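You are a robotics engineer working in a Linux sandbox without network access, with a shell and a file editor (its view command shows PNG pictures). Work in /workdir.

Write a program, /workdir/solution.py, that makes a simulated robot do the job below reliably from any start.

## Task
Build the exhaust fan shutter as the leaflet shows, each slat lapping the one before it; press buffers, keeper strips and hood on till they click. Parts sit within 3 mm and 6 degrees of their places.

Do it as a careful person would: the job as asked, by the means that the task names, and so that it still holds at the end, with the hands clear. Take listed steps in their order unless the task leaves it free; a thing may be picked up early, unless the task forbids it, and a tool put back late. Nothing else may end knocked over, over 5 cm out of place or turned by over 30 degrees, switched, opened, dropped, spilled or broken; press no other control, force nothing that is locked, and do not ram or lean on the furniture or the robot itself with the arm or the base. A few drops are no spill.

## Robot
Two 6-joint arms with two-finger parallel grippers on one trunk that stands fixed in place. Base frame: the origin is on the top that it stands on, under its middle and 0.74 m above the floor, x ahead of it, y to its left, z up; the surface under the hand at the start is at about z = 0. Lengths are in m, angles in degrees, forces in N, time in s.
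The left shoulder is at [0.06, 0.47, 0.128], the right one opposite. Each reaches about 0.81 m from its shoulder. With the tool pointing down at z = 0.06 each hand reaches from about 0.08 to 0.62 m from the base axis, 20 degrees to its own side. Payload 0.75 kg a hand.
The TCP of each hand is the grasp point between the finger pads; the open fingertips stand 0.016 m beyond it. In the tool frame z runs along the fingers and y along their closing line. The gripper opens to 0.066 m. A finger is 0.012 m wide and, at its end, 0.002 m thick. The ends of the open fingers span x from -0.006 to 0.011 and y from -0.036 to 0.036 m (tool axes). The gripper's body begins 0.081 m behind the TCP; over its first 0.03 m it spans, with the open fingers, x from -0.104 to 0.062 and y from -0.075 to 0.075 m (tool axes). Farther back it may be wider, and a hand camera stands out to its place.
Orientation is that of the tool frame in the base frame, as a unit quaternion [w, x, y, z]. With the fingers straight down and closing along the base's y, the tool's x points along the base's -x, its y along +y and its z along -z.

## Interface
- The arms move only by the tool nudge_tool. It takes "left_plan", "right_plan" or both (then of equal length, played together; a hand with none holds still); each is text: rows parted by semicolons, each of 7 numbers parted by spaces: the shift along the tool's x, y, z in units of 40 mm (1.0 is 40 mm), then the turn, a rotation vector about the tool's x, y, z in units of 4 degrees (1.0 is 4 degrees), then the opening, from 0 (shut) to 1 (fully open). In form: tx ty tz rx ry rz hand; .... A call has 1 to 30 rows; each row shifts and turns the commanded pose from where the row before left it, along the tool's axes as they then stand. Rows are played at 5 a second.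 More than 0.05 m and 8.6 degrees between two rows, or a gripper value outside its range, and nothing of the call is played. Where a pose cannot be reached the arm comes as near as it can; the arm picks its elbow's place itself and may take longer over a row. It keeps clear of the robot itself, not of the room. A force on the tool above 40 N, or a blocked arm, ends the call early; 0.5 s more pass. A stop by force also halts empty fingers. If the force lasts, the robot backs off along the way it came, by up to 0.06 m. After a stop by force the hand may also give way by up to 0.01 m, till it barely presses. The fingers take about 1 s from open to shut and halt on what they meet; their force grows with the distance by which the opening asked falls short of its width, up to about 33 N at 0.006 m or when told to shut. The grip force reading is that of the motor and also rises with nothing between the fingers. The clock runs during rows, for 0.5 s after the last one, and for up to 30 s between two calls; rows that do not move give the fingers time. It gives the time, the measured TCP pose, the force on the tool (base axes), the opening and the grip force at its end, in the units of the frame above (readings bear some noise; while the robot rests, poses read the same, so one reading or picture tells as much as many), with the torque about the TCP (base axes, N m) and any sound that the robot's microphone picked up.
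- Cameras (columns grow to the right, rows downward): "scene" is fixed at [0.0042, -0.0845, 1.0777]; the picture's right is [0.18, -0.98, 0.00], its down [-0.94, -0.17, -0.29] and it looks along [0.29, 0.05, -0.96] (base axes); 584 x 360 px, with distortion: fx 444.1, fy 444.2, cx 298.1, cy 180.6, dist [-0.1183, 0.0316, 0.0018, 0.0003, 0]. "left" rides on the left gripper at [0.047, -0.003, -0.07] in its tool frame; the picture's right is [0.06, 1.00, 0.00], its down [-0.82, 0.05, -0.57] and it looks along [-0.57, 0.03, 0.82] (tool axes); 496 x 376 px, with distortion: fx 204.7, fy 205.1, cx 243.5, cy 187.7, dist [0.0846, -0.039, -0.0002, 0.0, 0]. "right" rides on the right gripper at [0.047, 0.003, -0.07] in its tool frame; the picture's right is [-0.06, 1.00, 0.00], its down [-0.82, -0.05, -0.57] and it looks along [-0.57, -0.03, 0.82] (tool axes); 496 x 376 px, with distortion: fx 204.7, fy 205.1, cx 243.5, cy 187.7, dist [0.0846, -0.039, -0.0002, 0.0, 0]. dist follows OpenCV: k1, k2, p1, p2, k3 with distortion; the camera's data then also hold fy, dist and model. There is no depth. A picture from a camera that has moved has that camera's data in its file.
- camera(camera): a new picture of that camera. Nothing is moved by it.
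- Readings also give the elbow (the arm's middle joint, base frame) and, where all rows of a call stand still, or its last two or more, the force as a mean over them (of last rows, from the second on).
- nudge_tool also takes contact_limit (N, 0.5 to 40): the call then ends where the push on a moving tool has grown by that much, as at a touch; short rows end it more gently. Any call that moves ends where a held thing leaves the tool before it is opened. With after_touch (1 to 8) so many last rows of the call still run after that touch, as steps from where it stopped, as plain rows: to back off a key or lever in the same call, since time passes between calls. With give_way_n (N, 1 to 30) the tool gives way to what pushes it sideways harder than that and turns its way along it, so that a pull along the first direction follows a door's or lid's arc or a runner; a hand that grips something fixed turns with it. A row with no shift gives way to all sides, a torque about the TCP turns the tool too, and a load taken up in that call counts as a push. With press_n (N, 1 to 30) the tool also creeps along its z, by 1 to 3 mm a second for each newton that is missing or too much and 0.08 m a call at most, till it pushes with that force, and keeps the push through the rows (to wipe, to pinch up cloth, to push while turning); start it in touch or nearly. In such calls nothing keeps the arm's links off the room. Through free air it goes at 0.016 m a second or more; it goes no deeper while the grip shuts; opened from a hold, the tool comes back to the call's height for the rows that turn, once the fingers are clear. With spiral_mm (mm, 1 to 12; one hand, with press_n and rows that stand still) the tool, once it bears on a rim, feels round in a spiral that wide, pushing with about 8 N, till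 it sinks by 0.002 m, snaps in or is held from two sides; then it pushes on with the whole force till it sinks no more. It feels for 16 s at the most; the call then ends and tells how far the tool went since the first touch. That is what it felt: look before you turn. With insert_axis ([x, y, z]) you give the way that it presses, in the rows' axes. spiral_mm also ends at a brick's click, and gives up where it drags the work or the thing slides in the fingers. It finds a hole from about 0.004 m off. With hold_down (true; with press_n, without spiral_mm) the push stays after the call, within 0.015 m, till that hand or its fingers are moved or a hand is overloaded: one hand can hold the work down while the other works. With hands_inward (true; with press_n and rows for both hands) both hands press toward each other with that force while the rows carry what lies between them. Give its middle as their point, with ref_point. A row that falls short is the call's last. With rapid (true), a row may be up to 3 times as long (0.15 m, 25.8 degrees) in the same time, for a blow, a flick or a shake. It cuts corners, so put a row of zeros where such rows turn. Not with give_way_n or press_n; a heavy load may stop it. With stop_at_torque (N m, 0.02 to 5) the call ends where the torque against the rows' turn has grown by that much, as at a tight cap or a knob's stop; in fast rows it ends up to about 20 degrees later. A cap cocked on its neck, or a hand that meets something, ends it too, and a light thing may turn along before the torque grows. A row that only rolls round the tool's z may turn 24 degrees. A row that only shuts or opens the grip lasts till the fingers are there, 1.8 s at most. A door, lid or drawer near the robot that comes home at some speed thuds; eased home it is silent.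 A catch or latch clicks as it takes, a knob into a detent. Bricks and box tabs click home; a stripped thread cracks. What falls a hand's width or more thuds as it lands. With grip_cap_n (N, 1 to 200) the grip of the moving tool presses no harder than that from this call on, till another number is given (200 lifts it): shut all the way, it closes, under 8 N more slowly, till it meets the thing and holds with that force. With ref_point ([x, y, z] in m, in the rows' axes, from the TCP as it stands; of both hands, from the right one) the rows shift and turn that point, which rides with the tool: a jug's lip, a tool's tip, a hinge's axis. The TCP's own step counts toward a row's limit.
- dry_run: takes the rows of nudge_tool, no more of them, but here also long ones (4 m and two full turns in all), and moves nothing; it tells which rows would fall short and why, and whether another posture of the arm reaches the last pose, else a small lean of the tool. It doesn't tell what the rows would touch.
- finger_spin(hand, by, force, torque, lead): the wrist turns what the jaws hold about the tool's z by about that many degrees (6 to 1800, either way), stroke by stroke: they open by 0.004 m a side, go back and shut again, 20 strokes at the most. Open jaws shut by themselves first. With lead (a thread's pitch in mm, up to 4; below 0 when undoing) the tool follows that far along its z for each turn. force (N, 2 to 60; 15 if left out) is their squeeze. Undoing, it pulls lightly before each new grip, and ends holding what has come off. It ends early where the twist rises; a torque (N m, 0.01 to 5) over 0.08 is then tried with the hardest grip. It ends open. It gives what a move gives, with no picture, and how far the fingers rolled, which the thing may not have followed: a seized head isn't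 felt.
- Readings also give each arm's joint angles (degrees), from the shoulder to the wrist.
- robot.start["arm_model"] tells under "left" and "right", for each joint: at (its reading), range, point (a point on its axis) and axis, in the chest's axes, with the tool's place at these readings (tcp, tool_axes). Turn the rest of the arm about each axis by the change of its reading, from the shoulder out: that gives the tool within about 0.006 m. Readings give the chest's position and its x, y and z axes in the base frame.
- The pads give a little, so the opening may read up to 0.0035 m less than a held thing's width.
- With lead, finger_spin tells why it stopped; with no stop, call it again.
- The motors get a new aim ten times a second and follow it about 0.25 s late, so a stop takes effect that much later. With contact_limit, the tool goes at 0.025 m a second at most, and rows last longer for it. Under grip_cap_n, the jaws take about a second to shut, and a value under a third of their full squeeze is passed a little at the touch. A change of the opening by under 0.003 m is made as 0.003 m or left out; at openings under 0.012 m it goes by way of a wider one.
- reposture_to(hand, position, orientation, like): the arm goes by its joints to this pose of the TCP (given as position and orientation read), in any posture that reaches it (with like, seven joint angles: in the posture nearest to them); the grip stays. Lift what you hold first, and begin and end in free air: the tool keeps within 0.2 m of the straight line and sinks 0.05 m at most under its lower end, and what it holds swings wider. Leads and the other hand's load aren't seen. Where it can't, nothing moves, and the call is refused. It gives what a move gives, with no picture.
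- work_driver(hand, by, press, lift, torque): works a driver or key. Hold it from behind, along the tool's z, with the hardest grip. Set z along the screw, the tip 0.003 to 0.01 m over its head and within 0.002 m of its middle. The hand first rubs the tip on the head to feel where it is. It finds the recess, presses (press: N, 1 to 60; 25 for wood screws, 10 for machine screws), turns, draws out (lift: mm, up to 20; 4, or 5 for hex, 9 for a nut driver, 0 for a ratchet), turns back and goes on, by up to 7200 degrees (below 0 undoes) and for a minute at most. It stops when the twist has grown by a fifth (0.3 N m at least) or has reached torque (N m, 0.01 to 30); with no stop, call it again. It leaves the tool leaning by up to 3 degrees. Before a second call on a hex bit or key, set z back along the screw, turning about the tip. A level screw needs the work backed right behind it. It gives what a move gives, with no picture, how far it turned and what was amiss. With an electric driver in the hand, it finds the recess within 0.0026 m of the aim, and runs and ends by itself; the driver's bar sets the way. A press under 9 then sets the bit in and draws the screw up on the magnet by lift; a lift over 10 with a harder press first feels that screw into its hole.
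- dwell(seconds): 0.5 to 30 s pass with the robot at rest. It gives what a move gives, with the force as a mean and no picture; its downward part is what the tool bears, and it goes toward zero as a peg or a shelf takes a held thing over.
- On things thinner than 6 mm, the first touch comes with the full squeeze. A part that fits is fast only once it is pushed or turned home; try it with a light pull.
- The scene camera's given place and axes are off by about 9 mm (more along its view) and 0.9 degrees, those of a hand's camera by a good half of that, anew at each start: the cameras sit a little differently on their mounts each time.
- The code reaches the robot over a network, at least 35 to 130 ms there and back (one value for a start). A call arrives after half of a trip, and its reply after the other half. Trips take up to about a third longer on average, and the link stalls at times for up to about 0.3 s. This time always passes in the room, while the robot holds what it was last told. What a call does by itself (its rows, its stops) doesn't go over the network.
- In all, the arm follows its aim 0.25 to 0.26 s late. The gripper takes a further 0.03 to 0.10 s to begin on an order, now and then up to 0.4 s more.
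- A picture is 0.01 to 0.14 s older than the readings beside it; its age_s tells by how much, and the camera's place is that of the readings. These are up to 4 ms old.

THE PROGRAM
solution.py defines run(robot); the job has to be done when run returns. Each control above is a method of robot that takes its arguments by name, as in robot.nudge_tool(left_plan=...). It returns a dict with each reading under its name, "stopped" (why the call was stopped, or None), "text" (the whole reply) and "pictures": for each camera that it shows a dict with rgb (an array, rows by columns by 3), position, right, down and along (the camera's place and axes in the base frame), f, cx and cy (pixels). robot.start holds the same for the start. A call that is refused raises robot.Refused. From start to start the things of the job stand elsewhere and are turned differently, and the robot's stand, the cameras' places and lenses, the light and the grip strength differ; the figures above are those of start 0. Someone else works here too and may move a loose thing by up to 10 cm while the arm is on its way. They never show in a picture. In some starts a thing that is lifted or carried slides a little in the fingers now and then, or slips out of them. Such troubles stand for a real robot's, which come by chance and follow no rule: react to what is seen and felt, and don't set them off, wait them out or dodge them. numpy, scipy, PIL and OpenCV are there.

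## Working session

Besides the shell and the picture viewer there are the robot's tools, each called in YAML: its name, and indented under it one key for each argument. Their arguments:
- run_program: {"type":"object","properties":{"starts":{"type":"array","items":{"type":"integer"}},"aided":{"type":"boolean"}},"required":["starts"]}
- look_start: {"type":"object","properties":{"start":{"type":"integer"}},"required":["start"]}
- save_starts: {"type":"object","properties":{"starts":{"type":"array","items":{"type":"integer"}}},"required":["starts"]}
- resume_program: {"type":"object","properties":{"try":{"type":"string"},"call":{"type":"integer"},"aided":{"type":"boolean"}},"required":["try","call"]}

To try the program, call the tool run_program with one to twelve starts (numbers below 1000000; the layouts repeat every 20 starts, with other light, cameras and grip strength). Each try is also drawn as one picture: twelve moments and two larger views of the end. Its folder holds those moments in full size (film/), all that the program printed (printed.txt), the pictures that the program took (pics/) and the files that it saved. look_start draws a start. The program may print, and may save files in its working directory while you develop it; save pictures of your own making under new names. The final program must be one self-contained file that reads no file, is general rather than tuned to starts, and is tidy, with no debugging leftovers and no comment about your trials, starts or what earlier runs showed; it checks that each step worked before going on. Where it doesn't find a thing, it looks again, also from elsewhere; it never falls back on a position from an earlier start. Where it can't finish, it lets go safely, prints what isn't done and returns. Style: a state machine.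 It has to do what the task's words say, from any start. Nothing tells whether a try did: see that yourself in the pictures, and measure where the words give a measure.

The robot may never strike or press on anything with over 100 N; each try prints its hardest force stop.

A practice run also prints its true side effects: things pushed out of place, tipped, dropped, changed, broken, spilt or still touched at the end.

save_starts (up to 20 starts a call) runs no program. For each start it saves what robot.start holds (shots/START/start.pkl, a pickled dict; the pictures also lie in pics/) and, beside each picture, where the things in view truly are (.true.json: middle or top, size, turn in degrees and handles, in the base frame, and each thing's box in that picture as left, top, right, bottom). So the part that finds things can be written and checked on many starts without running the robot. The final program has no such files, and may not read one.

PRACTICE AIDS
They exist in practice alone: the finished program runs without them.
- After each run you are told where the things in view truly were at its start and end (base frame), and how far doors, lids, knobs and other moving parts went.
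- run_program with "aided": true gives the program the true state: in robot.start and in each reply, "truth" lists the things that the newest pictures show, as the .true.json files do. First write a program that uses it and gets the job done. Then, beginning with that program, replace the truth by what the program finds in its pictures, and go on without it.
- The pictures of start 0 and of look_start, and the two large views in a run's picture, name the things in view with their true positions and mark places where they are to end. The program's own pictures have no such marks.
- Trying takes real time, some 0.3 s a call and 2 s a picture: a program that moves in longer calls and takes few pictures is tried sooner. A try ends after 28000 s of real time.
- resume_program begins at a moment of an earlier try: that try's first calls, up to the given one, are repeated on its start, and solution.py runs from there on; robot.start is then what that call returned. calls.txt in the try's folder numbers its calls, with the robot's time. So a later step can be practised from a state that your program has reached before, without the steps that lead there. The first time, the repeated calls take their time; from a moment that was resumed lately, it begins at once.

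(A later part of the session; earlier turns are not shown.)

```bash
cd /workdir; cat src/job.py
```

```text
from src.plan import *

REST = np.array([0.24, 0.34, 0.17])
SURVEY = np.array([(0.19, 0.1, 0.25), (0.33, 0.1, 0.25), (0.42, 0.29, 0.25), (0.28, 0.29, 0.25), (0.15, 0.29, 0.25)])
# The ways in which a part may have slid between the pads.
SLIDES = [placed(x, 0, z, turn(Y, pitch)) for x in (0, -5, 5) for z in (0, 4, 8, 12) for pitch in (0, -4, 4, -8, 8)]
PRESS_LIMIT = {BUFFER: 26, KEEPER: 35, HOOD: 34}
MOST_POKES = 3
MOST_SETBACKS = 10
MOST_SET_DOWNS = 6


class Job:
    """The state machine. Each state does one step, checks it, and returns the next state."""

    def __init__(self, robot):
        self.hands = [Hand(robot, side) for side in ("left", "right")]
        self.world = World(self.hands)
        self.scene = Scene(self.world)
        self.plan = Planner(self.scene, self.hands)
        self.hand = self.hands[1]  # the hand at work; the other one rests
        self.kind = FRAME  # what is being handled
        self.part, self.held, self.target = None, None, None  # its place, its pose in the tool, its seat in the frame
        self.askew = False  # whether it hangs in the fingers in some unknown way
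        self.released = False  # whether it has been let go on its seat
        self.site = 0  # how remote the frame was when both hands last looked at it
        self.views, self.visited, self.hint, self.overview = [], [], None, None
        self.surveys = self.misses = self.setbacks = self.set_downs = self.pokes = 0

    def run(self, state="begin"):
        while state != "done":
            note("STATE", state, self)  #DEV
            try:
                state = getattr(self, state)()
            except Exception as trouble:
                print(f"{self.kind.name}, {state}: {trouble}")
                note("TRACE", trouble)  #DEV
                self.setbacks += 1
                state = "done" if state == "give_up" else "recover" if self.setbacks <= MOST_SETBACKS else "give_up"

    @property
    def seat(self):
        return SEATS[len(self.scene.seated)]

    @property
    def clicked(self):
        return len(self.kind.pegs) > 0 and sum(hand.clicks for hand in self.hands) > 0

    # ---- moving and looking

    def other(self, hand):
        return self.hands[1 - self.hands.index(hand)]

    def travel(self, hand, T):
        load = apply(self.held, self.kind.corners) if hand is self.hand and self.held is not None else np.zeros((0, 3))
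        if self.askew and len(load):
            load = np.vstack([load, FINGERTIPS + np.linalg.norm(load - FINGERTIPS, axis=1).max() * Z])
        try:
            hand.follow(self.plan.route(hand, T, load))
        except Trouble:
            self.plan.failed.append(T)
            raise

    def rest(self, hand):
        self.travel(hand, pose(DOWN, REST * hand.mirror))

    def use(self, hand):
        if self.hand is not hand:
            self.rest(self.hand)
        self.hand = hand

    def look_at(self, hand, corners, azimuth, dip=22):
        self.use(hand)
        hand.opening = FULL_OPENING
        self.travel(hand, self.plan.vantage(hand, corners, azimuth, dip))
        view = hand.look()
        self.scene.chart(view)
        return view

    def goals(self):
        """The poses, each with a cost, to which the thing in hand is to go."""
        if self.kind is FRAME:
            return self.plan.frame_sites()
        return [(0, self.scene.frame.T @ self.seat.release @ twin) for twin in self.kind.twins]

    def remember(self, P):
        """Notes that the part is likely to be found at about P."""
        point = apply(P, self.kind.middle)
        self.hint = Lead(self.kind, np.r_[point[:2], 0.012], heading(P))

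    # ---- finding

    def begin(self):
        self.rest(self.other(self.hand))
        return "survey"

    def survey(self):
        self.views, self.visited = [], []
        swing = turn(Z, (0, 50, -50)[self.surveys % 3])
        self.surveys += 1
        for hand in (self.hand, self.other(self.hand)):
            self.use(hand)
            hand.opening = FULL_OPENING
            for point in SURVEY:
                T = pose(swing @ DOWN, point * hand.mirror)
                if self.plan.effort(hand, T, FULL_OPENING) < 3:
                    self.travel(hand, T)
                    self.views.append(self.scene.discount(hand.look()))
        self.scene.chart_anew(self.views)
        return "find"

    def leads(self):
        found = [lead for view in self.views for lead in self.scene.loose_leads(view, self.kind)]
        spent = [lead.point for lead in self.visited if lead.kind is self.kind]
        kept = []
        for lead in sorted(found, key=lambda lead: -lead.score):
            if all(np.linalg.norm(lead.point[:2] - point[:2]) > 0.022 for point in spent + [other.point for other in kept]):
                kept.append(lead)
        note("  leads", [(round(float(lead.score), 2), lead.point[:2].round(3).tolist()) for lead in kept[:7]])  #DEV
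        return kept[:3 + 2 * self.misses]

    def changes(self):
        """Leads on and round the frame, from what has changed there since the overview."""
        earlier, frame = self.overview
        hand = earlier.stance.body
        self.use(hand)
        hand.opening = FULL_OPENING
        self.travel(hand, hand.tool(earlier.stance.q))
        view = hand.look()
        self.scene.sight_frame(view)
        self.scene.discount(view).keep_changes(earlier, frame.T @ inv(self.scene.frame.T), 0.025)
        found = [lead for lead in leads(view, self.kind, self.kind.shape, foot=0.025) if self.scene.near_frame(self.kind, lead.point)]
        note("  changes", [(round(float(lead.score), 2), lead.point[:2].round(3).tolist(), lead.yaw) for lead in found], view)  #DEV
        return found[:2 + self.misses]

    def find(self):
        if self.scene.frame_lost or self.kind is not FRAME and self.plan.remoteness(self.scene.frame.T) > max(self.site + 1, 3):
            self.kind, self.hint, self.overview, self.scene.frame, self.scene.frame_misses = FRAME, None, None, None, 0
            return "survey"
        strayed = self.overview and (self.misses or self.setbacks and self.hint and self.scene.near_frame(self.kind, self.hint.point))
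        for lead in (self.changes() if strayed and self.kind is not FRAME else []) + [self.hint] * bool(self.hint) + self.leads():
            self.visited.append(lead)
            self.hint = None
            self.part = self.examine(lead)
            if self.part:
                for view in self.views:
                    view.fill(view.free, apply(inv(view.camera) @ self.part.T, self.kind.outline(3 * MM)), 0)
                self.misses = 0
                return "calibrate" if self.kind is FRAME else self.judge(inv(self.scene.frame.T) @ self.part.T) or "pick"
        self.views, self.misses = [], self.misses + 1
        raise Trouble("not found")

    def examine(self, lead):
        """Looks at a lead from two to four sides. Returns the place of the part, if it is one."""
        kind, lax = lead.kind, 1 + min(self.misses, 2)
        views, (score, T) = ([lead.view], self.scene.first_guess(lead.view, lead, lax)) if lead.fresh else ([], (0, None))
        hand = min(self.hands, key=lambda hand: np.linalg.norm(lead.point - hand.shoulder))
        along = wrap(2 * lead.yaw) / 2
        for azimuth, dip in ((along - 90 * np.sign(along + 0.1), 22), (along, 22), (along + 20, 45), (along + 160, 45)):
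            outline = apply(pose(turn(Z, lead.yaw), lead.point), (kind.outline(0.012) - kind.middle) * (1, 1, 0.7))
            view = self.scene.discount(self.look_at(hand, outline, azimuth, dip))
            near = self.scene.loose_leads(view, kind, lead.point)
            if not near and not self.scene.near_frame(kind, lead.point):
                return None
            seen = min(near, key=lambda other: np.linalg.norm(other.point - lead.point) - 0.1 * other.score, default=lead)
            alone, anew = self.scene.first_guess(view, seen, lax)
            views = [view] + views
            guesses = self.scene.weigh(views, kind, [anew] if T is None else [anew, T] if alone > score else [T, anew])
            if guesses[0][0] < alone - 0.15 and not (lead.fresh and score > 0.7):
                views, guesses = [view], self.scene.weigh([view], kind, [anew])
            score, T = guesses[0]
            note("  examine", kind.name, seen.score, seen.yaw, alone, [round(100 * g[0]) for g in guesses], "TRUE", kind, T, view)  #DEV
            astray = np.linalg.norm(seen.point - lead.point) > 0.03 and len(views) == 1
            point, yaw = (apply(T, kind.middle), heading(T)) if score > 0.6 else (seen.point, seen.yaw)
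            lead = Lead(kind, point, yaw, view=lead.view)
            clear = all(score > rival + 0.04 for rival, other in guesses if unlike(kind, T, other))
            if score < 0.45 and not astray or len(views) > 1 and (score < 0.55 or clear and (score > 0.8 or len(views) > 2)):
                break
        if score < 0.62 or kind is SLAT and score < 0.8 and self.scene.first_guess(view, Lead(HOOD, point, yaw), 1)[0] > max(alone, score):
            return None
        place = self.scene.adopt(views, kind, T)
        return self.find_hole(hand, place) if kind is BUFFER else place

    def find_hole(self, hand, place):
        """Tells a buffer's hollow end from its closed one. Returns its place with z toward the closed end."""
        hollow = {}
        for end in (1, -1):
            outward = end * place.T[:3, 2]
            if outward[2] > -0.7:
                azimuth = np.degrees(np.arctan2(-outward[1], -outward[0])) if outward[2] < 0.7 else heading(hand.T) + 180
                view = self.look_at(hand, apply(place.T, 2 * BUFFER.corners - BUFFER.middle), azimuth, 50 if outward[2] < 0.7 else 15)
                if not self.scene.sight(view, BUFFER, place, 0.5):
                    return None
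                hollow[end] = hollowness(view, self.world.expect(view, place)[0], end)
        note("  hollow", hollow, view)  #DEV
        if hollow[1] > hollow.get(-1, 0.25):
            return resting(BUFFER, place.T[:3, :3] @ turn(X, 180), apply(place.T, BUFFER.middle), 1)
        return place

    def calibrate(self):
        """Both hands look at the frame from several sides, which tells each arm's errors."""
        self.scene.frame, views = self.part, []
        for hand in (self.hand, self.other(self.hand)):
            for azimuth in (-50, 50) if self.set_downs or self.scene.seated else (0, -80, 80, -150):
                views.append(self.look_at(hand, apply(self.scene.frame.T, FRAME.corners * (0.8, 0.8, 1)), azimuth * hand.mirror[1]))
                if not self.scene.sight_frame(views[-1]):
                    self.views, self.scene.frame = [], None
                    raise Trouble("the frame is not where it was")
        self.scene.chart_anew(self.views + views)
        self.part = self.scene.frame
        if leaning(FRAME, self.part.T):
            return "pick"
        self.site = self.plan.remoteness(self.part.T)
        if self.site > (3 if self.scene.seated else 1) and self.set_downs < 3:
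            if self.site > self.plan.remoteness(self.plan.frame_sites()[0][1]) + 0.7:
                return "pick"
        self.kind, self.set_downs = self.seat.kind, 0
        return "check" if self.released else "find"

    def next_part(self):
        for hand in self.hands:
            hand.clicks = 0
        self.setbacks = self.set_downs = self.pokes = 0
        self.released, self.hint, self.plan.failed = False, None, []
        if len(self.scene.seated) == len(SEATS):
            self.rest(self.hand)
            return "done"
        self.kind = self.seat.kind
        view = self.look_at(self.hand, apply(self.scene.frame.T, FRAME.corners), heading(self.hand.T) + 180, 10)
        self.overview = (view, self.scene.frame) if self.scene.sight_frame(view) else None
        return "find"

    # ---- handling

    def close_on(self, hand, width):
        hand.grip(0)
        note("  grip", hand.width * 1e3, width * 1e3)  #DEV
        if not width - 7 * MM < hand.width < width + 3 * MM:
            raise Trouble("the fingers did not close on it as they should")

    def see_held(self, view, guesses, doubt):
        """Finds from a view how the part sits in the fingers."""
        hand, kind = self.hand, self.kind
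        if hand.width < 4 * MM:
            raise Trouble("it has left the fingers")
        into, riders = inv(hand.mount), self.scene.riders if kind is FRAME else []
        if kind is BUFFER:
            # One picture tells too little about so small a thing: it is taken to sit as before, unless it has plainly slid.
            doubt = np.diag(np.r_[0.5 * MM, 0.3 * MM, 0.7 * MM, np.radians([0.4, 1.5, 0.4])] ** 2)
        cov = both(into[:3, :3]) @ doubt @ both(into[:3, :3].T)
        fit = max((view.fit(kind.shape, into @ guess, cov, riders, 0.72) for guess in guesses), key=worth)
        note("  held", view, kind, fit, into @ guesses[0])  #DEV
        if worth(fit) < 0.85:
            slides = [slide for slide in SLIDES if kind is not BUFFER or slide[2, 3] < 5 * MM]
            slid = max((view.refine(kind.shape, into @ slide @ guesses[0], cov, riders, np.zeros(6)) for slide in slides), key=worth)
            slid = slid and view.fit(kind.shape, slid.T, cov, riders)
            if worth(slid) < 0.7:
                slid = max(slid, view.fit(kind.shape, into @ guesses[0], 9 * cov, riders, 0.72), key=worth)
            if worth(slid) > worth(fit) + (0.1 if kind is BUFFER else 0.06):
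                fit = slid
                note("  slid", view, kind, fit, into @ guesses[0])  #DEV
        if fit and worth(fit) < 0.76 and kind in (SLAT, HOOD):
            flips = [pose(p=kind.middle) @ pose(turn(axis, 180)) @ pose(p=-kind.middle) for axis in (X, Y, Z)]
            flipped = max((view.fit(kind.shape, fit.T @ flip, 9 * cov, riders, 0.72) for flip in flips), key=worth)
            if worth(flipped) > worth(fit) + 0.12:
                fit = flipped
                note("  flipped", view, kind, fit, into @ guesses[0])  #DEV
        self.askew = worth(fit) < 0.6
        if self.askew:
            raise Trouble("it does not sit in the fingers as it should")
        self.held = hand.mount @ fit.T

    def pick(self):
        kind, part = self.kind, self.part
        hand, grasp, spare = self.plan.pick(kind, part.T, self.goals())
        self.remember(part.T)
        self.use(hand)
        hand.opening = FULL_OPENING
        T, width, up = grasp.at(part.T)
        above = pose(p=up * (np.ptp(kind.corners @ part.T[:3, :3].T @ up) + 2 * MM))
        self.plan.failed.append(T)
        self.travel(hand, raised(above @ T, 0.02))
        if not self.scene.sight(hand.look(), kind, part, 0.6):
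            self.views, self.hint = [], None
            raise Trouble("it is not where it was")
        T, width, up = grasp.at(part.T)
        hand.opening = min(width + spare, FULL_OPENING)
        hand.move(above @ T, step=0.012)
        hand.settle(above @ T, FINGERTIPS, (1, 2), 3)
        short = hand.lower(T, FINGERTIPS, 1, 4 * MM, up)
        if short > min(grasp.handle.clear + grasp.handle.bite, 8 * MM):
            raise Trouble("something is in the fingers' way")
        if short > 0.7 * MM:
            hand.relax()
        lying = inv(hand.T) @ part.T
        lying[1, 3] = (inv(T) @ part.T)[1, 3]
        self.close_on(hand, width)
        self.held, self.askew, self.pokes, gripped = squared(kind, lying), False, 0, hand.T
        hand.move(raised(gripped, 0.055), step=0.012)
        try:
            self.see_held(hand.look(), [self.held, lying], spread(1.5, 2, 3, 2) if kind is not FRAME else spread(3, 6, 3, 2))
        except Trouble:
            if self.askew:
                self.lay_down(gripped)
            raise
        self.plan.failed.pop()
        return "route"

    def route(self):
        cost, goal = self.plan.delivery(self.hand, self.kind, self.held, self.hand.width, self.goals())
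        detour = self.plan.detour(self.kind, self.held)
        note("  route", cost, detour)  #DEV
        if self.kind is FRAME:
            self.target = goal if cost < detour else None
            return "set_down"
        if cost > detour:
            return "hand_over" if self.kind is not BUFFER and slant(self.held) > 60 else "set_down"
        self.target = inv(self.scene.frame.T) @ goal
        return "insert"

    def let_go(self, spare, bearing=0):
        hand = self.hand
        self.remember(hand.T @ self.held)
        hand.relax(bearing)
        self.held = None
        hand.grip(hand.width + PAD_GIVE + spare)
        hand.back_off(0.03)

    def lay_down(self, T):
        hand = self.hand
        hand.move(raised(T, 0.012), step=0.008)
        hand.lower(raised(T, -5 * MM), FINGERTIPS, 2, 2.5 * MM)
        hand.move(raised(hand.T, 0.6 * MM), step=0.008, free=False)
        self.let_go(0.008)

    def park(self):
        """Sets the thing in hand down: the frame at its site, a part on bare ground."""
        hand, kind = self.hand, self.kind
        if kind is FRAME:
            T = (self.part.T if self.target is None else self.target) @ inv(squared(kind, self.held))
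            self.scene.frame = None
        else:
            helper = self.other(hand) if slant(self.held) < 40 and (self.setbacks + self.set_downs) % 2 else hand
            T = self.plan.parking(hand, kind, self.held, hand.width, helper)
        self.travel(hand, raised(T, 0.05 if self.askew else 0.03))
        self.lay_down(T)

    def set_down(self):
        self.set_downs += 1
        self.park()
        return "find" if self.set_downs <= MOST_SET_DOWNS else "give_up"

    def hand_over(self):
        giver, taker, kind = self.hand, self.other(self.hand), self.kind
        P, G = self.plan.meeting(giver, self.held, taker, kind, self.goals())
        self.travel(giver, P @ inv(self.held))
        self.plan.failed.append(giver.T)
        self.see_held(giver.look(), [self.held], spread(1, 1, 1.5, 1.5))
        part = Place(giver.T @ self.held, spread(3, 3, 1.5, 1.5))
        width = np.ptp(kind.handles[0].section[:, 1])
        taker.opening = FULL_OPENING
        self.travel(taker, part.T @ G @ pose(p=-0.09 * Z))
        taker.move(part.T @ G @ pose(p=-0.05 * Z), step=0.015)
        view = taker.look()
        reach = giver.width / 2 / MM + 16
        fingers = Shape([box(-16, 18, -reach, reach, -60, 17, "")])
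        if not self.scene.sight(view, kind, part, 0.55, [(fingers, inv(view.camera) @ giver.T)]):
            raise Trouble("the other hand does not see it")
        taker.opening = width + 0.016
        taker.move(part.T @ G, step=0.008)
        taker.settle(part.T @ G, FINGERTIPS, (1, 1), 4)
        held = inv(taker.T) @ part.T
        self.close_on(taker, width)
        self.hand, self.held = taker, held
        self.withdraw(giver)
        self.see_held(taker.look(), [self.held], spread(2, 2, 3, 3))
        return "route"

    def withdraw(self, hand):
        hand.grip(hand.width + 0.014)
        hand.back_off(0.07)
        self.rest(hand)

    # ---- building

    def see_both(self, doubt):
        """One picture tells how the part sits in the fingers and where the frame is. Returns how far its ends are off the seat."""
        view = self.hand.look()
        self.see_held(view, [self.held], doubt)
        if not self.scene.sight_frame(view, [(self.kind.shape, inv(self.hand.mount) @ self.held)]):
            raise Trouble("the frame is not where it was")
        off = apply(inv(self.scene.frame.T) @ self.hand.T @ self.held, self.kind.ends) - apply(self.target, self.kind.ends)
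        note("  off", (off * 1e3).round(1).tolist())  #DEV
        return off

    def over_seat(self, height, shift=(0, 0)):
        return self.scene.frame.T @ pose(p=np.r_[shift, height]) @ self.target @ inv(self.held)

    def insert(self):
        hand, kind, hover = self.hand, self.kind, self.kind.entry + 2.5 * MM
        steady, loose = spread(1, 1, 1, 1), spread(1.5, 1.5, 3, 1.5)
        aside = {SCREEN: 0.05, KEEPER: 0.03, HOOD: 0.03}.get(kind, 0) * self.target[:2, 1]
        aside *= -np.sign(aside @ self.target[:2, 3])
        self.travel(hand, min((self.over_seat(kind.entry + 0.03, side * aside) for side in (1, -1, 0)), key=hand.strain))
        self.see_both(loose)
        hand.move(self.over_seat(kind.entry + 0.02), step=0.015)
        for shift in np.array([(0, 0), (0, 0), (0.7, 0.7), (-0.7, -0.7), (0.7, -0.7), (-0.7, 0.7)]) * MM:
            hand.move(self.over_seat(hover + 0.5 * MM, shift), step=0.008)
            for _ in range(3):
                hand.settle(self.over_seat(hover, shift), apply(self.held, kind.ends), (kind.play / 2, 1), 6)
                off = self.see_both(steady)[:, :2] - shift
                if hand.force[2] > TOUCH - 2:
                    hover += 3 * MM
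                elif np.abs(off).max() < 0.7 * kind.play * MM:
                    break
            for height in (kind.entry - 7 * MM, 0) if kind is SCREEN else (0,):
                stride = (3 if kind is SCREEN and not height else 2) * MM
                hand.lower(self.over_seat(height, shift), apply(self.held, kind.ends), kind.play / 2, stride)
                self.scene.touch_frame()
                off = self.see_both(loose)
                highest, widest = (kind.entry - 2.5 * MM, 2.5 * MM) if len(kind.pegs) else (height + 3.5 * MM, 4 * MM)
                if off[:, 2].max() > highest or np.abs(off[:, :2]).max() > widest:
                    break
            else:
                return "release"
            hand.move(raised(hand.T, kind.entry + 2 * MM - height), step=0.004)
        raise Trouble("it does not go in")

    def press(self, limit):
        """Bears down harder and harder, until a click is heard."""
        hand, force, start = self.hand, 12, self.hand.T[:3, 3]
        for _ in range(7):
            hand.push(-force * Z, 6)
            note("      press", force, hand.force, hand.T[:3, 3] * 1e3)  #DEV
            if self.clicked or np.linalg.norm(hand.force) > limit - 2.5 or np.linalg.norm(hand.T[:3, 3] - start) > 0.011:
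                break
            force += min(8, limit - np.linalg.norm(hand.force))

    def release(self):
        self.released = True
        if len(self.kind.pegs):
            self.press(PRESS_LIMIT[self.kind])
        self.let_go(3.5 * MM, 5 * bool(len(self.kind.pegs)))
        return "check"

    def check(self):
        """Looks at the part on its seat."""
        kind, T = self.kind, self.seat.T
        self.scene.touch_frame()
        for azimuth in (0, 90):
            outline = apply(self.scene.frame.T @ T, kind.outline(0.015))
            view = self.look_at(self.hand, outline, heading(self.hand.T) + 180 + azimuth)
            if self.scene.sight_frame(view, [(kind.shape, inv(view.camera) @ self.scene.frame.T @ T)]):
                frame = self.world.expect(view, self.scene.frame)[0]
                axes = both(view.camera[:3, :3].T)
                fit = view.fit(kind.shape, frame @ T, axes @ spread(1.5, 1.5, 1, 1) @ axes.T, [(self.scene.assembly, frame)])
                note("  seated", view, kind, fit, frame @ T)  #DEV
                state = self.judge(T if self.clicked else inv(frame) @ fit.T if worth(fit) > 0.6 else None)
                if state:
                    return state
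        self.released = self.scene.frame_lost
        raise Trouble("it is not on its seat")

    def judge(self, found):
        """The next state for a part that is found at a pose in the frame's axes. None if it is not on its seat."""
        if found is None:
            return None
        kind = self.kind
        T = min((self.seat.T @ twin for twin in kind.twins), key=lambda T: np.linalg.norm(gap(found, T)[3:]))
        off = apply(found, kind.ends) - apply(T, kind.ends)
        note("  check", (off * 1e3).round(1).tolist(), tilt(inv(T) @ found), self.clicked)  #DEV
        if np.abs(off[:, :2]).max() > 3 * MM or tilt(inv(T) @ found) > 15:
            return None
        if off[:, 2].max() > (kind.entry - 1.5 * MM if len(kind.pegs) else 4.5 * MM):
            return None
        if len(kind.pegs) and not self.clicked:
            self.part, self.target = Place(self.scene.frame.T @ found, spread(1, 1, 1, 1)), T
            return "press_home" if self.pokes < MOST_POKES else "turn_over" if kind is KEEPER else None
        self.scene.add_seated(kind, T)
        return "next_part"

    def press_home(self):
        """Presses the part with the shut fingertips: in its middle or over one of its pegs, in turn."""
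        kind = self.kind
        spots = apply(self.part.T, np.vstack([kind.pegs.mean(0), kind.pegs]))
        self.released, self.pokes = True, self.pokes + 1
        hand, T = self.plan.poke(spots[(self.pokes - 1) % len(spots)], heading(self.part.T))
        self.use(hand)
        hand.opening = 0
        self.travel(hand, raised(T, 0.012))
        hand.settle(raised(T, 5 * MM), FINGERTIPS, (0.7, 2), 4)
        hand.lower(raised(T, -2 * MM), FINGERTIPS, 0.7)
        self.press(min(PRESS_LIMIT[kind] + 3 * self.pokes, 37))
        hand.relax()
        hand.back_off(0.015)
        return "check"

    def turn_over(self):
        """A keeper strip looks the same from both faces but clicks only face up: one that will not click is taken as face down."""
        self.part = Place(self.scene.frame.T @ self.target @ placed(0, 0, 12, turn(X, 180)), spread(1, 1, 1, 1))
        self.released, self.setbacks = False, self.setbacks + 1
        return "pick" if self.setbacks <= MOST_SETBACKS else "give_up"

    # ---- setbacks

    def recover(self):
        """Backs the hands out of whatever went wrong, and chooses where to go on."""
        hand, other = self.hand, self.other(self.hand)
        hand.relax()
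        if np.linalg.norm(other.T[:3, 3] - REST * other.mirror) > 0.03:
            self.withdraw(other)
        if self.held is not None and (hand.width < 4 * MM or self.released or self.clicked):
            self.remember(hand.T @ self.held)
            self.held = None
        if self.held is None and 4 * MM < hand.width > hand.opening + 2 * MM:
            hand.grip(hand.width + 0.005)
        hand.back_off(max(0.01, 0.09 - hand.T[2, 3]))
        if self.kind is FRAME:
            self.scene.frame = self.target = None
        if self.held is not None:
            return "route" if self.setbacks % 2 and not self.askew and not self.scene.frame_lost else "set_down"
        if self.kind is not FRAME and (self.released or self.clicked) and not self.scene.frame_lost:
            return "check"
        return "find" if self.views or self.hint else "survey"

    def give_up(self):
        print("Not done: " + ", ".join(seat.kind.name for seat in SEATS[len(self.scene.seated):]))
        self.recover()
        if self.held is not None:
            self.park()
        self.rest(self.hand)
        return "done"


def run(robot):
    Job(robot).run()
```

```bash
cd /workdir; cat src/scene.py src/world.py src/parts.py
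```

```text
from src.seek import *

CELL = 2.5 * MM
MAT_TOP = 1.5 * MM
CLUTTER_TOP = 0.022
HEAP_TOP = 0.13
LEAFLET_LEAN = 0.4
SLACK = spread(0.8, 0.8, 0.4, 0.4)
FRAME_BULK = Shape([box(-109, 109, -99, 99, 0, 6, ""), box(-93, 93, -99, 99, 0, 44, "")])


class Scene:
    """What is known of the table: the frame with the parts seated in it, the bare ground, the leaflet and any heap of cloth."""

    def __init__(self, world):
        self.world, self.frame, self.frame_misses = world, None, 0
        self.seated, self.riders, self.assembly = [], [], FRAME.shape
        self.spots = grid(*TABLE, CELL)
        self.mat, self.board, self.paper, self.cloth, self.screen = np.zeros((5,) + self.spots.shape[:2], np.float32)
        self.heap_room = np.ones(self.spots.shape[:2])
        # For each y of the chart: the x of the nearest bit of the leaflet's foot, and how far to the side that is.
        self.leaflet_foot, self.leaflet_aside = np.full((2, self.spots.shape[1]), 9.0)

    def add_seated(self, kind, T):
        self.seated.append((kind, T))
        solids = [moved(solid, at) for part, at in self.seated for solid in part.solids]
        self.riders, self.assembly = [(Shape(solids), None)], Shape(FRAME.solids + solids)

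    @property
    def frame_lost(self):
        return self.frame_misses > 1

    def over_frame(self, points, margin=0.0):
        if self.frame is None:
            return np.zeros(points.shape[:-1], bool)
        local = (points[..., :2] - self.frame.T[:2, 3]) @ self.frame.T[:2, :2]
        return np.all(np.abs(local) < FRAME.size[:2] / 2 + margin, -1)

    def chart(self, view):
        """Notes where a view shows bare mat, bare board, paper, cloth and the screen. What earlier views showed there fades."""
        for layer, tint, level in ((self.mat, "mat", MAT_TOP), (self.board, "wood", BOARD_TOP), (self.paper, "pale", 0),
                                   (self.cloth, "cloth", 0.01), (self.screen, "green", 0.02)):
            found, seen = tint_at(view, tint, self.spots, level)
            if layer is self.screen:
                found = cv2.morphologyEx(cv2.medianBlur(found * seen, 3), cv2.MORPH_CLOSE, np.ones((27, 27)))
            if self.frame:
                near = seen & self.over_frame(self.spots, 0.07)
                eye, *spots = apply(inv(self.frame.T), np.vstack([view.camera[:3, 3], np.insert(self.spots[near], 2, level, 1)]))
                seen[near] = FRAME_BULK.cast(eye, np.reshape(spots, (-1, 3)) - eye)[0] > 1
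            layer[seen] = np.maximum(0.7 * layer, found)[seen]
            layer[self.over_frame(self.spots, 3 * MM)] = tint == "mat"

    def chart_anew(self, views):
        for layer in (self.mat, self.board, self.paper, self.cloth, self.screen):
            layer[:] = 0
        for view in views:
            self.chart(view)
        blobs = label(cv2.blur(self.cloth, (7, 7)) > 0.5)[0]
        heap = (blobs > 0) & (np.bincount(blobs.ravel())[blobs] * CELL ** 2 > 0.05 ** 2)
        if heap.any():
            self.heap_room = (distance_transform_edt(~heap) - distance_transform_edt(heap)) * CELL
        on_table = np.maximum(self.mat, self.board).sum(0) * CELL > 0.05
        sheet = cv2.blur(self.paper * (np.maximum(self.mat, self.board) < 0.5) * on_table, (9, 9)) > 0.35
        sheet = cv2.morphologyEx(sheet.astype(np.uint8), cv2.MORPH_CLOSE, np.ones((9, 9)))
        sheet = cv2.morphologyEx(sheet, cv2.MORPH_OPEN, np.ones((33, 49)))
        if sheet.any():
            aside, (nearest,) = distance_transform_edt(~sheet.any(0), return_indices=True)
            foot = minimum_filter1d(np.where(sheet.any(0), self.spots[sheet.argmax(0), 0, 0], 9), 17)
            self.leaflet_foot, self.leaflet_aside = foot[nearest], aside * CELL

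    def cells(self, points):
        return tuple(np.clip(np.round((points[:, :2] - TABLE[0]) / CELL).astype(int), 0, np.array(self.mat.shape) - 1).T)

    def ground(self, points, clutter=CLUTTER_TOP):
        """The height of what lies under some points, the frame left aside; `clutter` where no bare ground was seen."""
        mat, board, screen = (ramp(layer[self.cells(points)], 0.15, 0.45) for layer in (self.mat, self.board, self.screen))
        return np.maximum(board * BOARD_TOP + (1 - board) * (1 - mat) * clutter, screen * CLUTTER_TOP)

    def open_space(self):
        """How far each cell is from the boards and the screen."""
        taken = cv2.morphologyEx((np.maximum(self.board, self.screen) > 0.4).astype(np.uint8), cv2.MORPH_OPEN, np.ones((3, 3)))
        return (cv2.distanceTransform(1 - taken, cv2.DIST_L2, 5) - cv2.distanceTransform(taken, cv2.DIST_L2, 5)) * CELL

    def elbow_room(self, points):
        """How far points stay from the tall things."""
        column, row = self.cells(points)
        heap = np.maximum(self.heap_room[column, row] - 0.025, points[:, 2] - HEAP_TOP)
        leaflet = self.leaflet_foot[row] + LEAFLET_LEAN * points[:, 2] - points[:, 0]
        leaflet = np.where(self.leaflet_aside[row] > 0, np.maximum(leaflet, self.leaflet_aside[row]), leaflet)
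        return np.min([leaflet - 0.012, heap, post_room(points) + 0.02], 0)

    def room(self, points, clutter=CLUTTER_TOP):
        """How far points stay from everything."""
        room = points[:, 2] - self.ground(points, clutter)
        near = self.over_frame(points, 0.01)
        if near.any():
            built = self.assembly.clearance(apply(inv(self.frame.T), points[near]))
            room[near] = np.minimum(room[near], np.maximum(built, points[near, 2] - FRAME.size[2] - 0.03))
        return np.minimum(room, self.elbow_room(points))

    def near_frame(self, kind, point):
        """Whether a part with its middle at a point may lie on the frame."""
        return kind is not FRAME and self.over_frame(point, kind.size[0] / 2 + 0.005)

    def support(self, kind, yaw, spot):
        """How a part comes to lie on the frame and the ground round it: how it is tipped, and how high the foot of its middle is."""
        under = footprint(kind.size[:2] / 2 - 3 * MM)
        local = apply(inv(self.frame.T), spot * (1, 1, 0) + under @ turn(Z, yaw).T)
        heights = np.maximum(5 * (1 - self.assembly.cast(5 * Z, local - 5 * Z)[0]), 3 * MM)
        slopes = grid((-0.4, -0.4), (0.41, 0.41), 0.025).reshape(-1, 2) * (kind.size[:2] > 0.1)
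        levels = (heights - slopes @ under[:, :2].T).max(1)
        best = np.argmin(levels + 0.01 * np.linalg.norm(slopes, axis=1))
        return rot(turn(Z, yaw) @ (slopes[best, 1], -slopes[best, 0], 0)), levels[best]

    def lies(self, view, lead, R):
        """The ways in which the part of a lead can lie, turned by R: on the ground, or on the frame. Each is a turn and a middle."""
        kind, eye = lead.kind, view.camera[:3, 3]

        def middle(foot):
            return eye + (lead.point - eye) * (eye[2] - foot - np.ptp(kind.shape.corners @ R[2]) / 2) / (eye[2] - lead.point[2])

        ways = [(R, middle(0 if kind is FRAME else 0.007))]
        if self.near_frame(kind, lead.point):
            foot = self.support(kind, lead.yaw, middle(0.025))[1]
            tip, foot = self.support(kind, lead.yaw, middle(foot))
            ways += [(tip @ R, middle(foot))] * bool(foot > 0.012)
        return ways

    def has_room(self, kind, T):
        """Whether a loose part can be at T: not sunk into the table or the frame, and not where another one is seated."""
        if kind is FRAME:
            return True
        core = apply(inv(self.frame.T) @ T, kind.middle + np.linspace(-0.4, 0.4, 9)[:, None] * kind.size * X)
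        taken = any(np.linalg.norm(apply(at, part.middle) - core[4]) < 0.007 for part, at in self.seated)
        return not taken and core[4, 2] > -4 * MM and np.mean(self.assembly.clearance(core) < -2.5 * MM) < 0.3

    def blockers(self, view, kind):
        """What may hide a thing of this kind in a view."""
        return self.riders if kind is FRAME else [(self.assembly, inv(view.camera) @ self.frame.T)]

    def guise(self, view, kind):
        """The shape by which a kind is sought, and what may hide it. The frame is sought with all that is seated in it."""
        return (self.assembly, []) if kind is FRAME else (kind.shape, self.blockers(view, kind))

    def loose_leads(self, view, kind, near=None):
        return [lead for lead in leads(view, kind, self.guise(view, kind)[0], near) if self.is_loose(lead)]

    def is_loose(self, lead):
        """Whether a lead is on the table, and not on the robot or another tall thing."""
        if np.any(lead.point[:2] < TABLE[0] + 0.045) or np.any(lead.point[:2] > TABLE[1] - 0.045) or post_room(lead.point[None])[0] < 0:
            return False
        return self.elbow_room(lead.point[None])[0] > (0.05 if lead.kind is FRAME else -0.01)

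    def discount(self, view):
        """Keeps the frame and the seated parts in a view from being taken for loose ones."""
        if self.frame:
            view.discount(self.assembly, inv(view.camera) @ self.frame.T)
        return view

    def agree(self, views, kind, place):
        """Fits a kind in some views at once, from a rough place. Returns how well it explains them, and its pose."""
        def fit_in(view, doubt):
            (seen, slack), (shape, blockers) = self.world.expect(view, Place(T, SLACK)), self.guise(view, kind)
            return view.fit(shape, seen, doubt + slack, blockers), slack

        T, doubt = place.T, place.doubt
        for view in views:
            into = both(view.camera[:3, :3].T)
            fit, slack = fit_in(view, into @ doubt @ into.T)
            if fit is None:
                return 0, T
            told = into.T @ np.linalg.solve(fit.information @ slack + np.eye(6), fit.information) @ into
            doubt = np.linalg.inv(np.linalg.inv(doubt) + told)
            T = nudged(T, doubt @ told @ gap(view.camera @ fit.measured, T))
        fits = [fit_in(view, 0)[0] for view in views[len(views) == 1:]]
        score = np.mean([merit(view, kind, fit) for view, fit in zip(views, fits or [fit])])
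        return score - oddness(kind, T) - 0.3 * (not self.has_room(kind, T)), T

    def first_guess(self, view, lead, lax):
        """How the part of a lead lies, as far as one view tells. How far it is from the camera is known the least."""
        kind, eye, best = lead.kind, view.camera[:3, 3], (-np.inf, None)
        askew = lax > 1 or self.near_frame(kind, lead.point)
        for rests, lax in [(kind.rests, lax)] + [(kind.props, max(lax, 2))] * bool(askew):
            for R, _ in rests if best[0] < 0.78 else ():
                for way, middle in self.lies(view, lead, turn(Z, lead.yaw) @ R):
                    place = resting(kind, way, middle, np.sqrt(lax) * (1.5 if kind is BUFFER else 4), lax)
                    ray = (middle - eye) / (eye - middle)[2]
                    place.doubt[:3, :3] += (lax * 9 * MM) ** 2 * np.outer(ray, ray) * (kind is not FRAME or leaning(kind, way))
                    best = max(best, self.agree([view], kind, place), key=lambda guess: guess[0])
        return best

    def weigh(self, views, kind, poses):
        """The ways in which a part can lie at or like some poses, each with how well it explains some views; the best first."""
        ways = [(T[:3, :3], apply(T, kind.middle)) for T in poses] + [(R, apply(poses[0], kind.middle)) for R in other_rests(kind, poses[0])]
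        return sorted((self.agree(views, kind, resting(kind, R, middle, 4, 2)) for R, middle in ways), key=lambda guess: -guess[0])

    def find(self, view, kind, place, blockers):
        T, cov = self.world.expect(view, place)
        fit = view.fit(kind.shape, T, 2 * cov, self.blockers(view, kind) + list(blockers), 0.76)
        note("  sight", kind.name, view, kind, fit, T)  #DEV
        return fit if fit and fit.count >= 15 else None

    def adopt(self, views, kind, T):
        """The place of a part that some views show at T. The arms learn from them."""
        near, place = (resting(kind, T[:3, :3], apply(T, kind.middle), shift) for shift in (2, 15))
        for view, fit in [(view, self.find(view, kind, near, ())) for view in views]:
            if worth(fit) > 0.68:
                self.world.add(view, place, fit)
        return near if place.slot is None else place

    def sight(self, view, kind, place, least=0.68, blockers=()):
        """Looks for a thing at its place in a view, and learns from it. Tells whether it was there."""
        fit = self.find(view, kind, place, blockers)
        if worth(fit) > least:
            self.world.add(view, place, fit)
        return worth(fit) > least

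    def whereabouts(self, view, blockers):
        """Places at which to look for the frame, each with how unlikely it is: where it was, then farther and farther off."""
        yield 0, self.frame
        yield 0.06, standing(self.frame.T, 8, 4)
        for shift in 0.035 * np.array([0 * X, X, -X, Y, -Y]):
            T, cov = self.world.expect(view, standing(pose(p=shift) @ self.frame.T, 20, 10))
            fit = view.fit(self.assembly, T, 2 * cov, blockers)
            if worth(fit) > 0.68:
                yield 0.12, standing(view.camera @ fit.T, 8, 4)

    def sight_frame(self, view, blockers=()):
        """Finds the frame in a view, close by or a little way off. A view in which it is hidden says nothing against it."""
        if len(view.edges(FRAME.shape, self.world.expect(view, self.frame)[0], self.riders + list(blockers), FRAME.shape.spacing)[0]) < 20:
            return True
        best = 0.57, None, None
        for cost, place in self.whereabouts(view, blockers):
            fit = self.find(view, FRAME, place, blockers)
            best = max(best, (worth(fit) - cost, place, fit), key=lambda option: option[0])
            if best[0] > 0.7:
                break
        _, place, fit = best
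        self.frame_misses = 0 if fit else self.frame_misses + 1
        if fit:
            self.frame = place if place is self.frame else standing(view.camera @ fit.T, 8, 4)
            self.world.add(view, self.frame, fit)
        return bool(fit)

    def touch_frame(self):
        """The frame has been touched and may have crept."""
        self.frame = standing(self.frame.T, 2, 1)
from src.body import *

# What one picture's reckoned camera pose may be off by, however well the arm's errors are known.
VIEW_NOISE = np.diag(np.repeat([0.4 * MM, np.radians(0.12)], 3) ** 2)
SHAPE_NOISE = np.diag(np.repeat([0.3 * MM, np.radians(0.2)], 3) ** 2)


def spread(shift, height, tilt, yaw):
    """The covariance of a pose, from its uncertainties in mm and degrees."""
    return np.diag(np.r_[np.array([shift, shift, height]) * MM, np.radians([tilt, tilt, yaw])] ** 2)


def both(R):
    return np.kron(np.eye(2), R)


class Place:
    """Where a thing stands for as long as nothing moves it."""

    def __init__(self, T, doubt):
        self.T, self.guess, self.doubt, self.cov, self.slot = T, T, doubt, doubt, None


class World:
    """Estimates the arms' errors and the places of things together, from all that the cameras have seen."""

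    def __init__(self, bodies):
        self.bodies, self.places, self.sightings = bodies, [], []
        self.cov = np.diag(np.tile(ERROR_SPREAD, len(bodies)) ** 2)

    def columns(self, stance):
        return len(ERROR_SPREAD) * self.bodies.index(stance.body) + np.arange(len(ERROR_SPREAD))

    def model(self, stance, place):
        """A place's pose in the camera's axes, its slopes by the arm's errors and by the place, and its noise."""
        camera = stance.body.camera(stance.q)
        into = both(camera[:3, :3].T)
        lever = np.eye(6)
        lever[:3, 3:] = -skew(place.T[:3, 3] - camera[:3, 3])
        return inv(camera) @ place.T, np.c_[-into @ lever @ stance.slopes, into], into @ lever @ VIEW_NOISE @ lever.T @ into.T

    def expect(self, view, place):
        """A place's pose in the camera's axes, and the covariance of that."""
        T, slopes, noise = self.model(view.stance, place)
        columns = self.columns(view.stance)
        if place.slot is None:
            cov = block_diag(self.cov[np.ix_(columns, columns)], place.doubt)
        else:
            columns = np.r_[columns, place.slot]
            cov = self.cov[np.ix_(columns, columns)]
        return T, slopes @ cov @ slopes.T + noise

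    def add(self, view, place, fit):
        if place.slot is None:
            place.slot = len(self.bodies) * len(ERROR_SPREAD) + 6 * len(self.places) + np.arange(6)
            self.places.append(place)
        self.sightings.append((view.stance, place, fit))
        self.solve()

    def solve(self):
        count = len(self.bodies) * len(ERROR_SPREAD)
        for turn_number in range(5):
            normal = block_diag(np.diag(np.tile(ERROR_SPREAD, len(self.bodies)) ** -2), *(np.linalg.inv(p.doubt) for p in self.places))
            pull = normal @ np.concatenate([-b.errors for b in self.bodies] + [gap(p.guess, p.T) for p in self.places])
            for stance, place, fit in self.sightings:
                T, slopes, noise = self.model(stance, place)
                miss = gap(fit.measured, T)
                weight = np.linalg.solve(fit.information @ (noise + SHAPE_NOISE) + np.eye(6), fit.information)
                fit.chi = miss @ weight @ miss  #DEV
                if turn_number or fit is not self.sightings[-1][2]:
                    weight = weight / (1 + miss @ weight @ miss / 25)
                columns = np.r_[self.columns(stance), place.slot]
                normal[np.ix_(columns, columns)] += slopes.T @ weight @ slopes
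                pull[columns] += slopes.T @ weight @ miss
            self.cov = np.linalg.inv(normal)
            step = self.cov @ pull
            for body, part in zip(self.bodies, np.split(step[:count], len(self.bodies))):
                body.errors = body.errors + part
            for place in self.places:
                place.T, place.cov = nudged(place.T, step[place.slot]), self.cov[np.ix_(place.slot, place.slot)]
            if turn_number and np.abs(step).max() < 1e-3:
                break
from src.world import *

# The parts, in mm. Each has x along its length and z up; the frame has y from the sill to the head.
POCKETS = -46.3 + 28.1 * np.arange(5)
WALL_TOP = 34
BOARD_TOP = 9 * MM


def frame_solids():
    solids = [box(-70.1, 70.1, -96, -70.2, 1.5, 19, "pale"), box(-70.1, 70.1, 74.1, 96, 1.5, WALL_TOP, "pale")]
    for s in (-1, 1):
        solids += [box(82.2 * s, 90.1 * s, -96, 96, 1.5, WALL_TOP, "pale"), box(90.1 * s, 106 * s, -96, 96, 1.5, 3.9, "pale"),
                   box(70.1 * s, 82.2 * s, -96, 96, 1.5, 25.7, "pale"), box(63.4 * s, 70.1 * s, -70.2, 74.1, 1.5, 3.6, "pale")]
        starts = [[(y + 4.9, WALL_TOP), (y + 3, 29.7), (y + 3, 25.7)] for y in np.r_[-99, POCKETS]]
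        ends = [[(y - 3, 25.7), (y - 3, 29.7), (y - 4.9, WALL_TOP)] for y in POCKETS] + [[(96, 25.7), (96, WALL_TOP)]]
        solids += [prism(0, 70.1 * s, 82.2 * s, a + b, "pale") for a, b in zip(starts, ends)]
        solids += [rod(2, WALL_TOP, 43.2, x * s, y, 2.65, "pale") for x, y in ((81, -80.1), (81, 80.1), (45, 86.1))]
        solids += [rod(2, 19, 26.3, 40 * s, -79.3, 2.3, "pale")] + [rod(2, 3.9, 4, 98.1 * s, y, 2.8, "black") for y in (-80, 80)]
    return solids


def rectangle(y0, y1, z0, z1):
    return [(0, y, z) for y in (y0, y1) for z in (z0, z1)]


def placed(x, y, z, R=None):
    return pose(R, np.array([x, y, z]) * MM)


def handle(section, offsets, clear, R=np.eye(3), bite=1.5):
    """Where a part can be gripped: its cross-section, how far from its middle, how far the fingertips stay off its foot,
    and how far past its widest place they go at the least."""
    return SimpleNamespace(section=np.array(section) @ R.T * MM, axis=R[:, 0], offsets=np.array(offsets) * MM, clear=clear * MM,
                           bite=bite * MM)


class Kind:
    """A kind of part.

    rests: the ways in which it can lie, each with how unusual that is; props: those in which it leans on something; wobble: by how many degrees it may lie off a rest
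    (roll, pitch); twins: turns that change nothing about it; ends: its points that have to meet the frame; entry: the
    height over its seat at which they first can; play: how far off they may then be; pegs: the places on its top that are
    pressed; pins: its black points."""

    def __init__(self, name, solids, spacing, handles, rests, wobble, twins, ends, entry=0, play=0.9, pegs=(), pins=(), props=()):
        self.name, self.solids, self.shape, self.handles = name, solids, Shape(solids, spacing), handles
        self.rests, self.wobble, self.twins, self.entry = rests, wobble, [pose(R) for R in twins], entry * MM
        self.play, self.props = play, props
        self.ends, self.pegs, self.pins = (np.reshape(points, (-1, 3)) * MM for points in (ends, pegs, pins))
        low, high = self.shape.corners.min(0), self.shape.corners.max(0)
        self.middle, self.size = (low + high) / 2, high - low
        self.corners = np.array(list(itertools.product(*zip(low, high))))

    def outline(self, margin):
        return self.corners + margin * np.sign(self.corners - self.middle)


def rolls(*angles, odd=0):
    return [(turn(Z, yaw) @ turn(X, roll), odd) for roll in angles for yaw in (0, 180)]


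SAME = [np.eye(3)]
HALF_TURN = [np.eye(3), turn(Z, 180)]
FRAME = Kind(
    "frame", frame_solids(), 4.0,
    handles=[handle(rectangle(74.1, 96, 0, WALL_TOP), [0, 20, -20], 11)]
    + [handle(rectangle(70.1, 90.1, 0, WALL_TOP), [0], 11, turn(Z, yaw)) for yaw in (-90, 90)],
    rests=[(turn(Z, yaw), 0) for yaw in (0, 90, 180, 270)], wobble=(2, 2), twins=SAME, ends=[(0, 90, 0), (0, -90, 0)],
    props=[(turn(axis, 5) @ turn(Z, yaw), 0) for axis in (X, -X, Y, -Y) for yaw in (0, 90, 180, 270)])
SCREEN = Kind(
    "insect screen",
    [box(61 * s, 68.6 * s, -70.7, 70.7, 0, 4, "green") for s in (-1, 1)] + [box(-61, 61, 63 * s, 70.7 * s, 0, 4, "green") for s in (-1, 1)]
    + [box(-61, 61, -5.85, 5.85, 3.5, 16, "green"), box(-61, 61, -63, 63, 3, 3.5, "mesh")], 4.0,
    handles=[handle(rectangle(-6, 6, 4, 16), [18], 2.5)],
    rests=[(turn(Z, yaw), 0) for yaw in (0, 90)], wobble=(4, 4), twins=HALF_TURN, ends=[(68, 70, 0), (-68, -70, 0)], entry=30, play=1.4)
BUFFER_BODY = rod(2, 0.12, 11.88, 0, 0, 5.88, "red", 16)
BUFFER = Kind(
    "buffer", [BUFFER_BODY], 1.5,
    handles=[handle(BUFFER_BODY.corners / MM @ R, offsets, clear, R)
             for R, offsets, clear in [(turn(Z, yaw), [0], 3.3) for yaw in range(0, 180, 20)] + [(turn(Y, 90), [0, 2.5, -2.5], 1.8)]],
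    rests=[(np.eye(3), 0)] + [(turn(Z, yaw) @ turn(Y, 90), 0.02) for yaw in range(0, 180, 45)], wobble=(0.5, 0.5),
    twins=[turn(Z, yaw) for yaw in range(0, 360, 30)], ends=[(0, 0, 0)], entry=7.5, pegs=[(0, 0, 12)])
SLAT = Kind(
    "slat", [box(-68.7, 68.7, -18.4, 16.4, -3.1, -1.3, "pale"), box(-68.7, 68.7, -18.4, -16.9, -1.3, 7, "pale"),
             rod(0, -68.7, 68.7, 15.4, -4.3, 2.95, "grey")] + [rod(0, 68.7 * s, 80.5 * s, 15.4, -4.3, 2.25, "black") for s in (-1, 1)], 3.0,
    handles=[handle([(0, -18.4, -3.1), (0, 15.4, -7.3), (0, 18.4, -4.3), (0, -18.4, 7)], [28, 36, 20, 58], 2.2)],
    rests=rolls(0) + rolls(165, odd=0.03), wobble=(6, 4), twins=SAME, ends=[(80, 15.4, -4.3), (-80, 15.4, -4.3)], entry=7, play=1.3,
    pins=[(75, 15.4, -4.3), (-75, 15.4, -4.3)], props=rolls(40, 80, 120, -40, -80, -120, -158))
KEEPER = Kind(
    "keeper strip", [box(-88, 88, -8.95, 8.95, 0, 12, "dark")]
    + [rod(2, z, z + 0.1, 80.2 * s, 0, 3.6, "black") for s in (-1, 1) for z in (-0.1, 12)], 3.0,
    handles=[handle(rectangle(-9, 9, 0, 12), [38, 46, 18, 10, 70], 3)],
    rests=[(np.eye(3), 0)] + rolls(90, odd=0.04), wobble=(5, 4), twins=HALF_TURN, ends=[(80, 0, 0), (-80, 0, 0)], entry=9,
    pegs=[(72, 0, 12), (-72, 0, 12)], props=rolls(30, 60))
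HOOD = Kind(
    "hood", [box(-69, 69, -9, 9, 0, 9.8, "pale"), box(-69, 69, 5.75, 8.9, 9.8, 22.9, "pale"),
             prism(0, -69, 69, [(8.9, 22.9), (1.4, 36), (-1.75, 36), (5.75, 22.9)], "pale")]
    + [rod(2, z, z + 0.1, 45 * s, 0, 3.45, "black") for s in (-1, 1) for z in (-0.1, 9.8)], 3.0,
    handles=[handle([(0, y, z) for y, z in ((-9, 0), (9, 0), (8.9, 22.9), (1.4, 36), (-1.75, 36), (-9, 9.8))], [24, 34, 14, 46, 60], 3, bite=3.5)],
    rests=rolls(0, 98, 118) + rolls(-100, odd=0.02), wobble=(8, 4), twins=SAME, ends=[(45, 0, 0), (-45, 0, 0)], entry=9,
    pegs=[(45, 0, 36), (-45, 0, 36)], props=rolls(35, 68, 155, -35, -68, -135, -170))
STRIPS = (SLAT, KEEPER, HOOD)


def slat_pose(pocket, height, roll):
    return placed(0, pocket, height, turn(X, -roll)) @ placed(0, -15.4, 4.3)


def seat(kind, T, release=None):
    """A part's place in the frame's axes, and the pose at which the fingers let go of it."""
    return SimpleNamespace(kind=kind, T=T, release=T if release is None else release)


# In the leaflet's order.
SEATS = ([seat(SCREEN, placed(0, 1.95, 3.8))] + [seat(BUFFER, placed(x, -79.3, 19)) for x in (40, -40)]
         + [seat(SLAT, slat_pose(y, 28, 4), slat_pose(y, 30.5, 6)) for y in POCKETS]
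         + [seat(KEEPER, placed(x, 0, WALL_TOP, turn(Z, 90))) for x in (81, -81)] + [seat(HOOD, placed(0, 86.1, WALL_TOP))])
```

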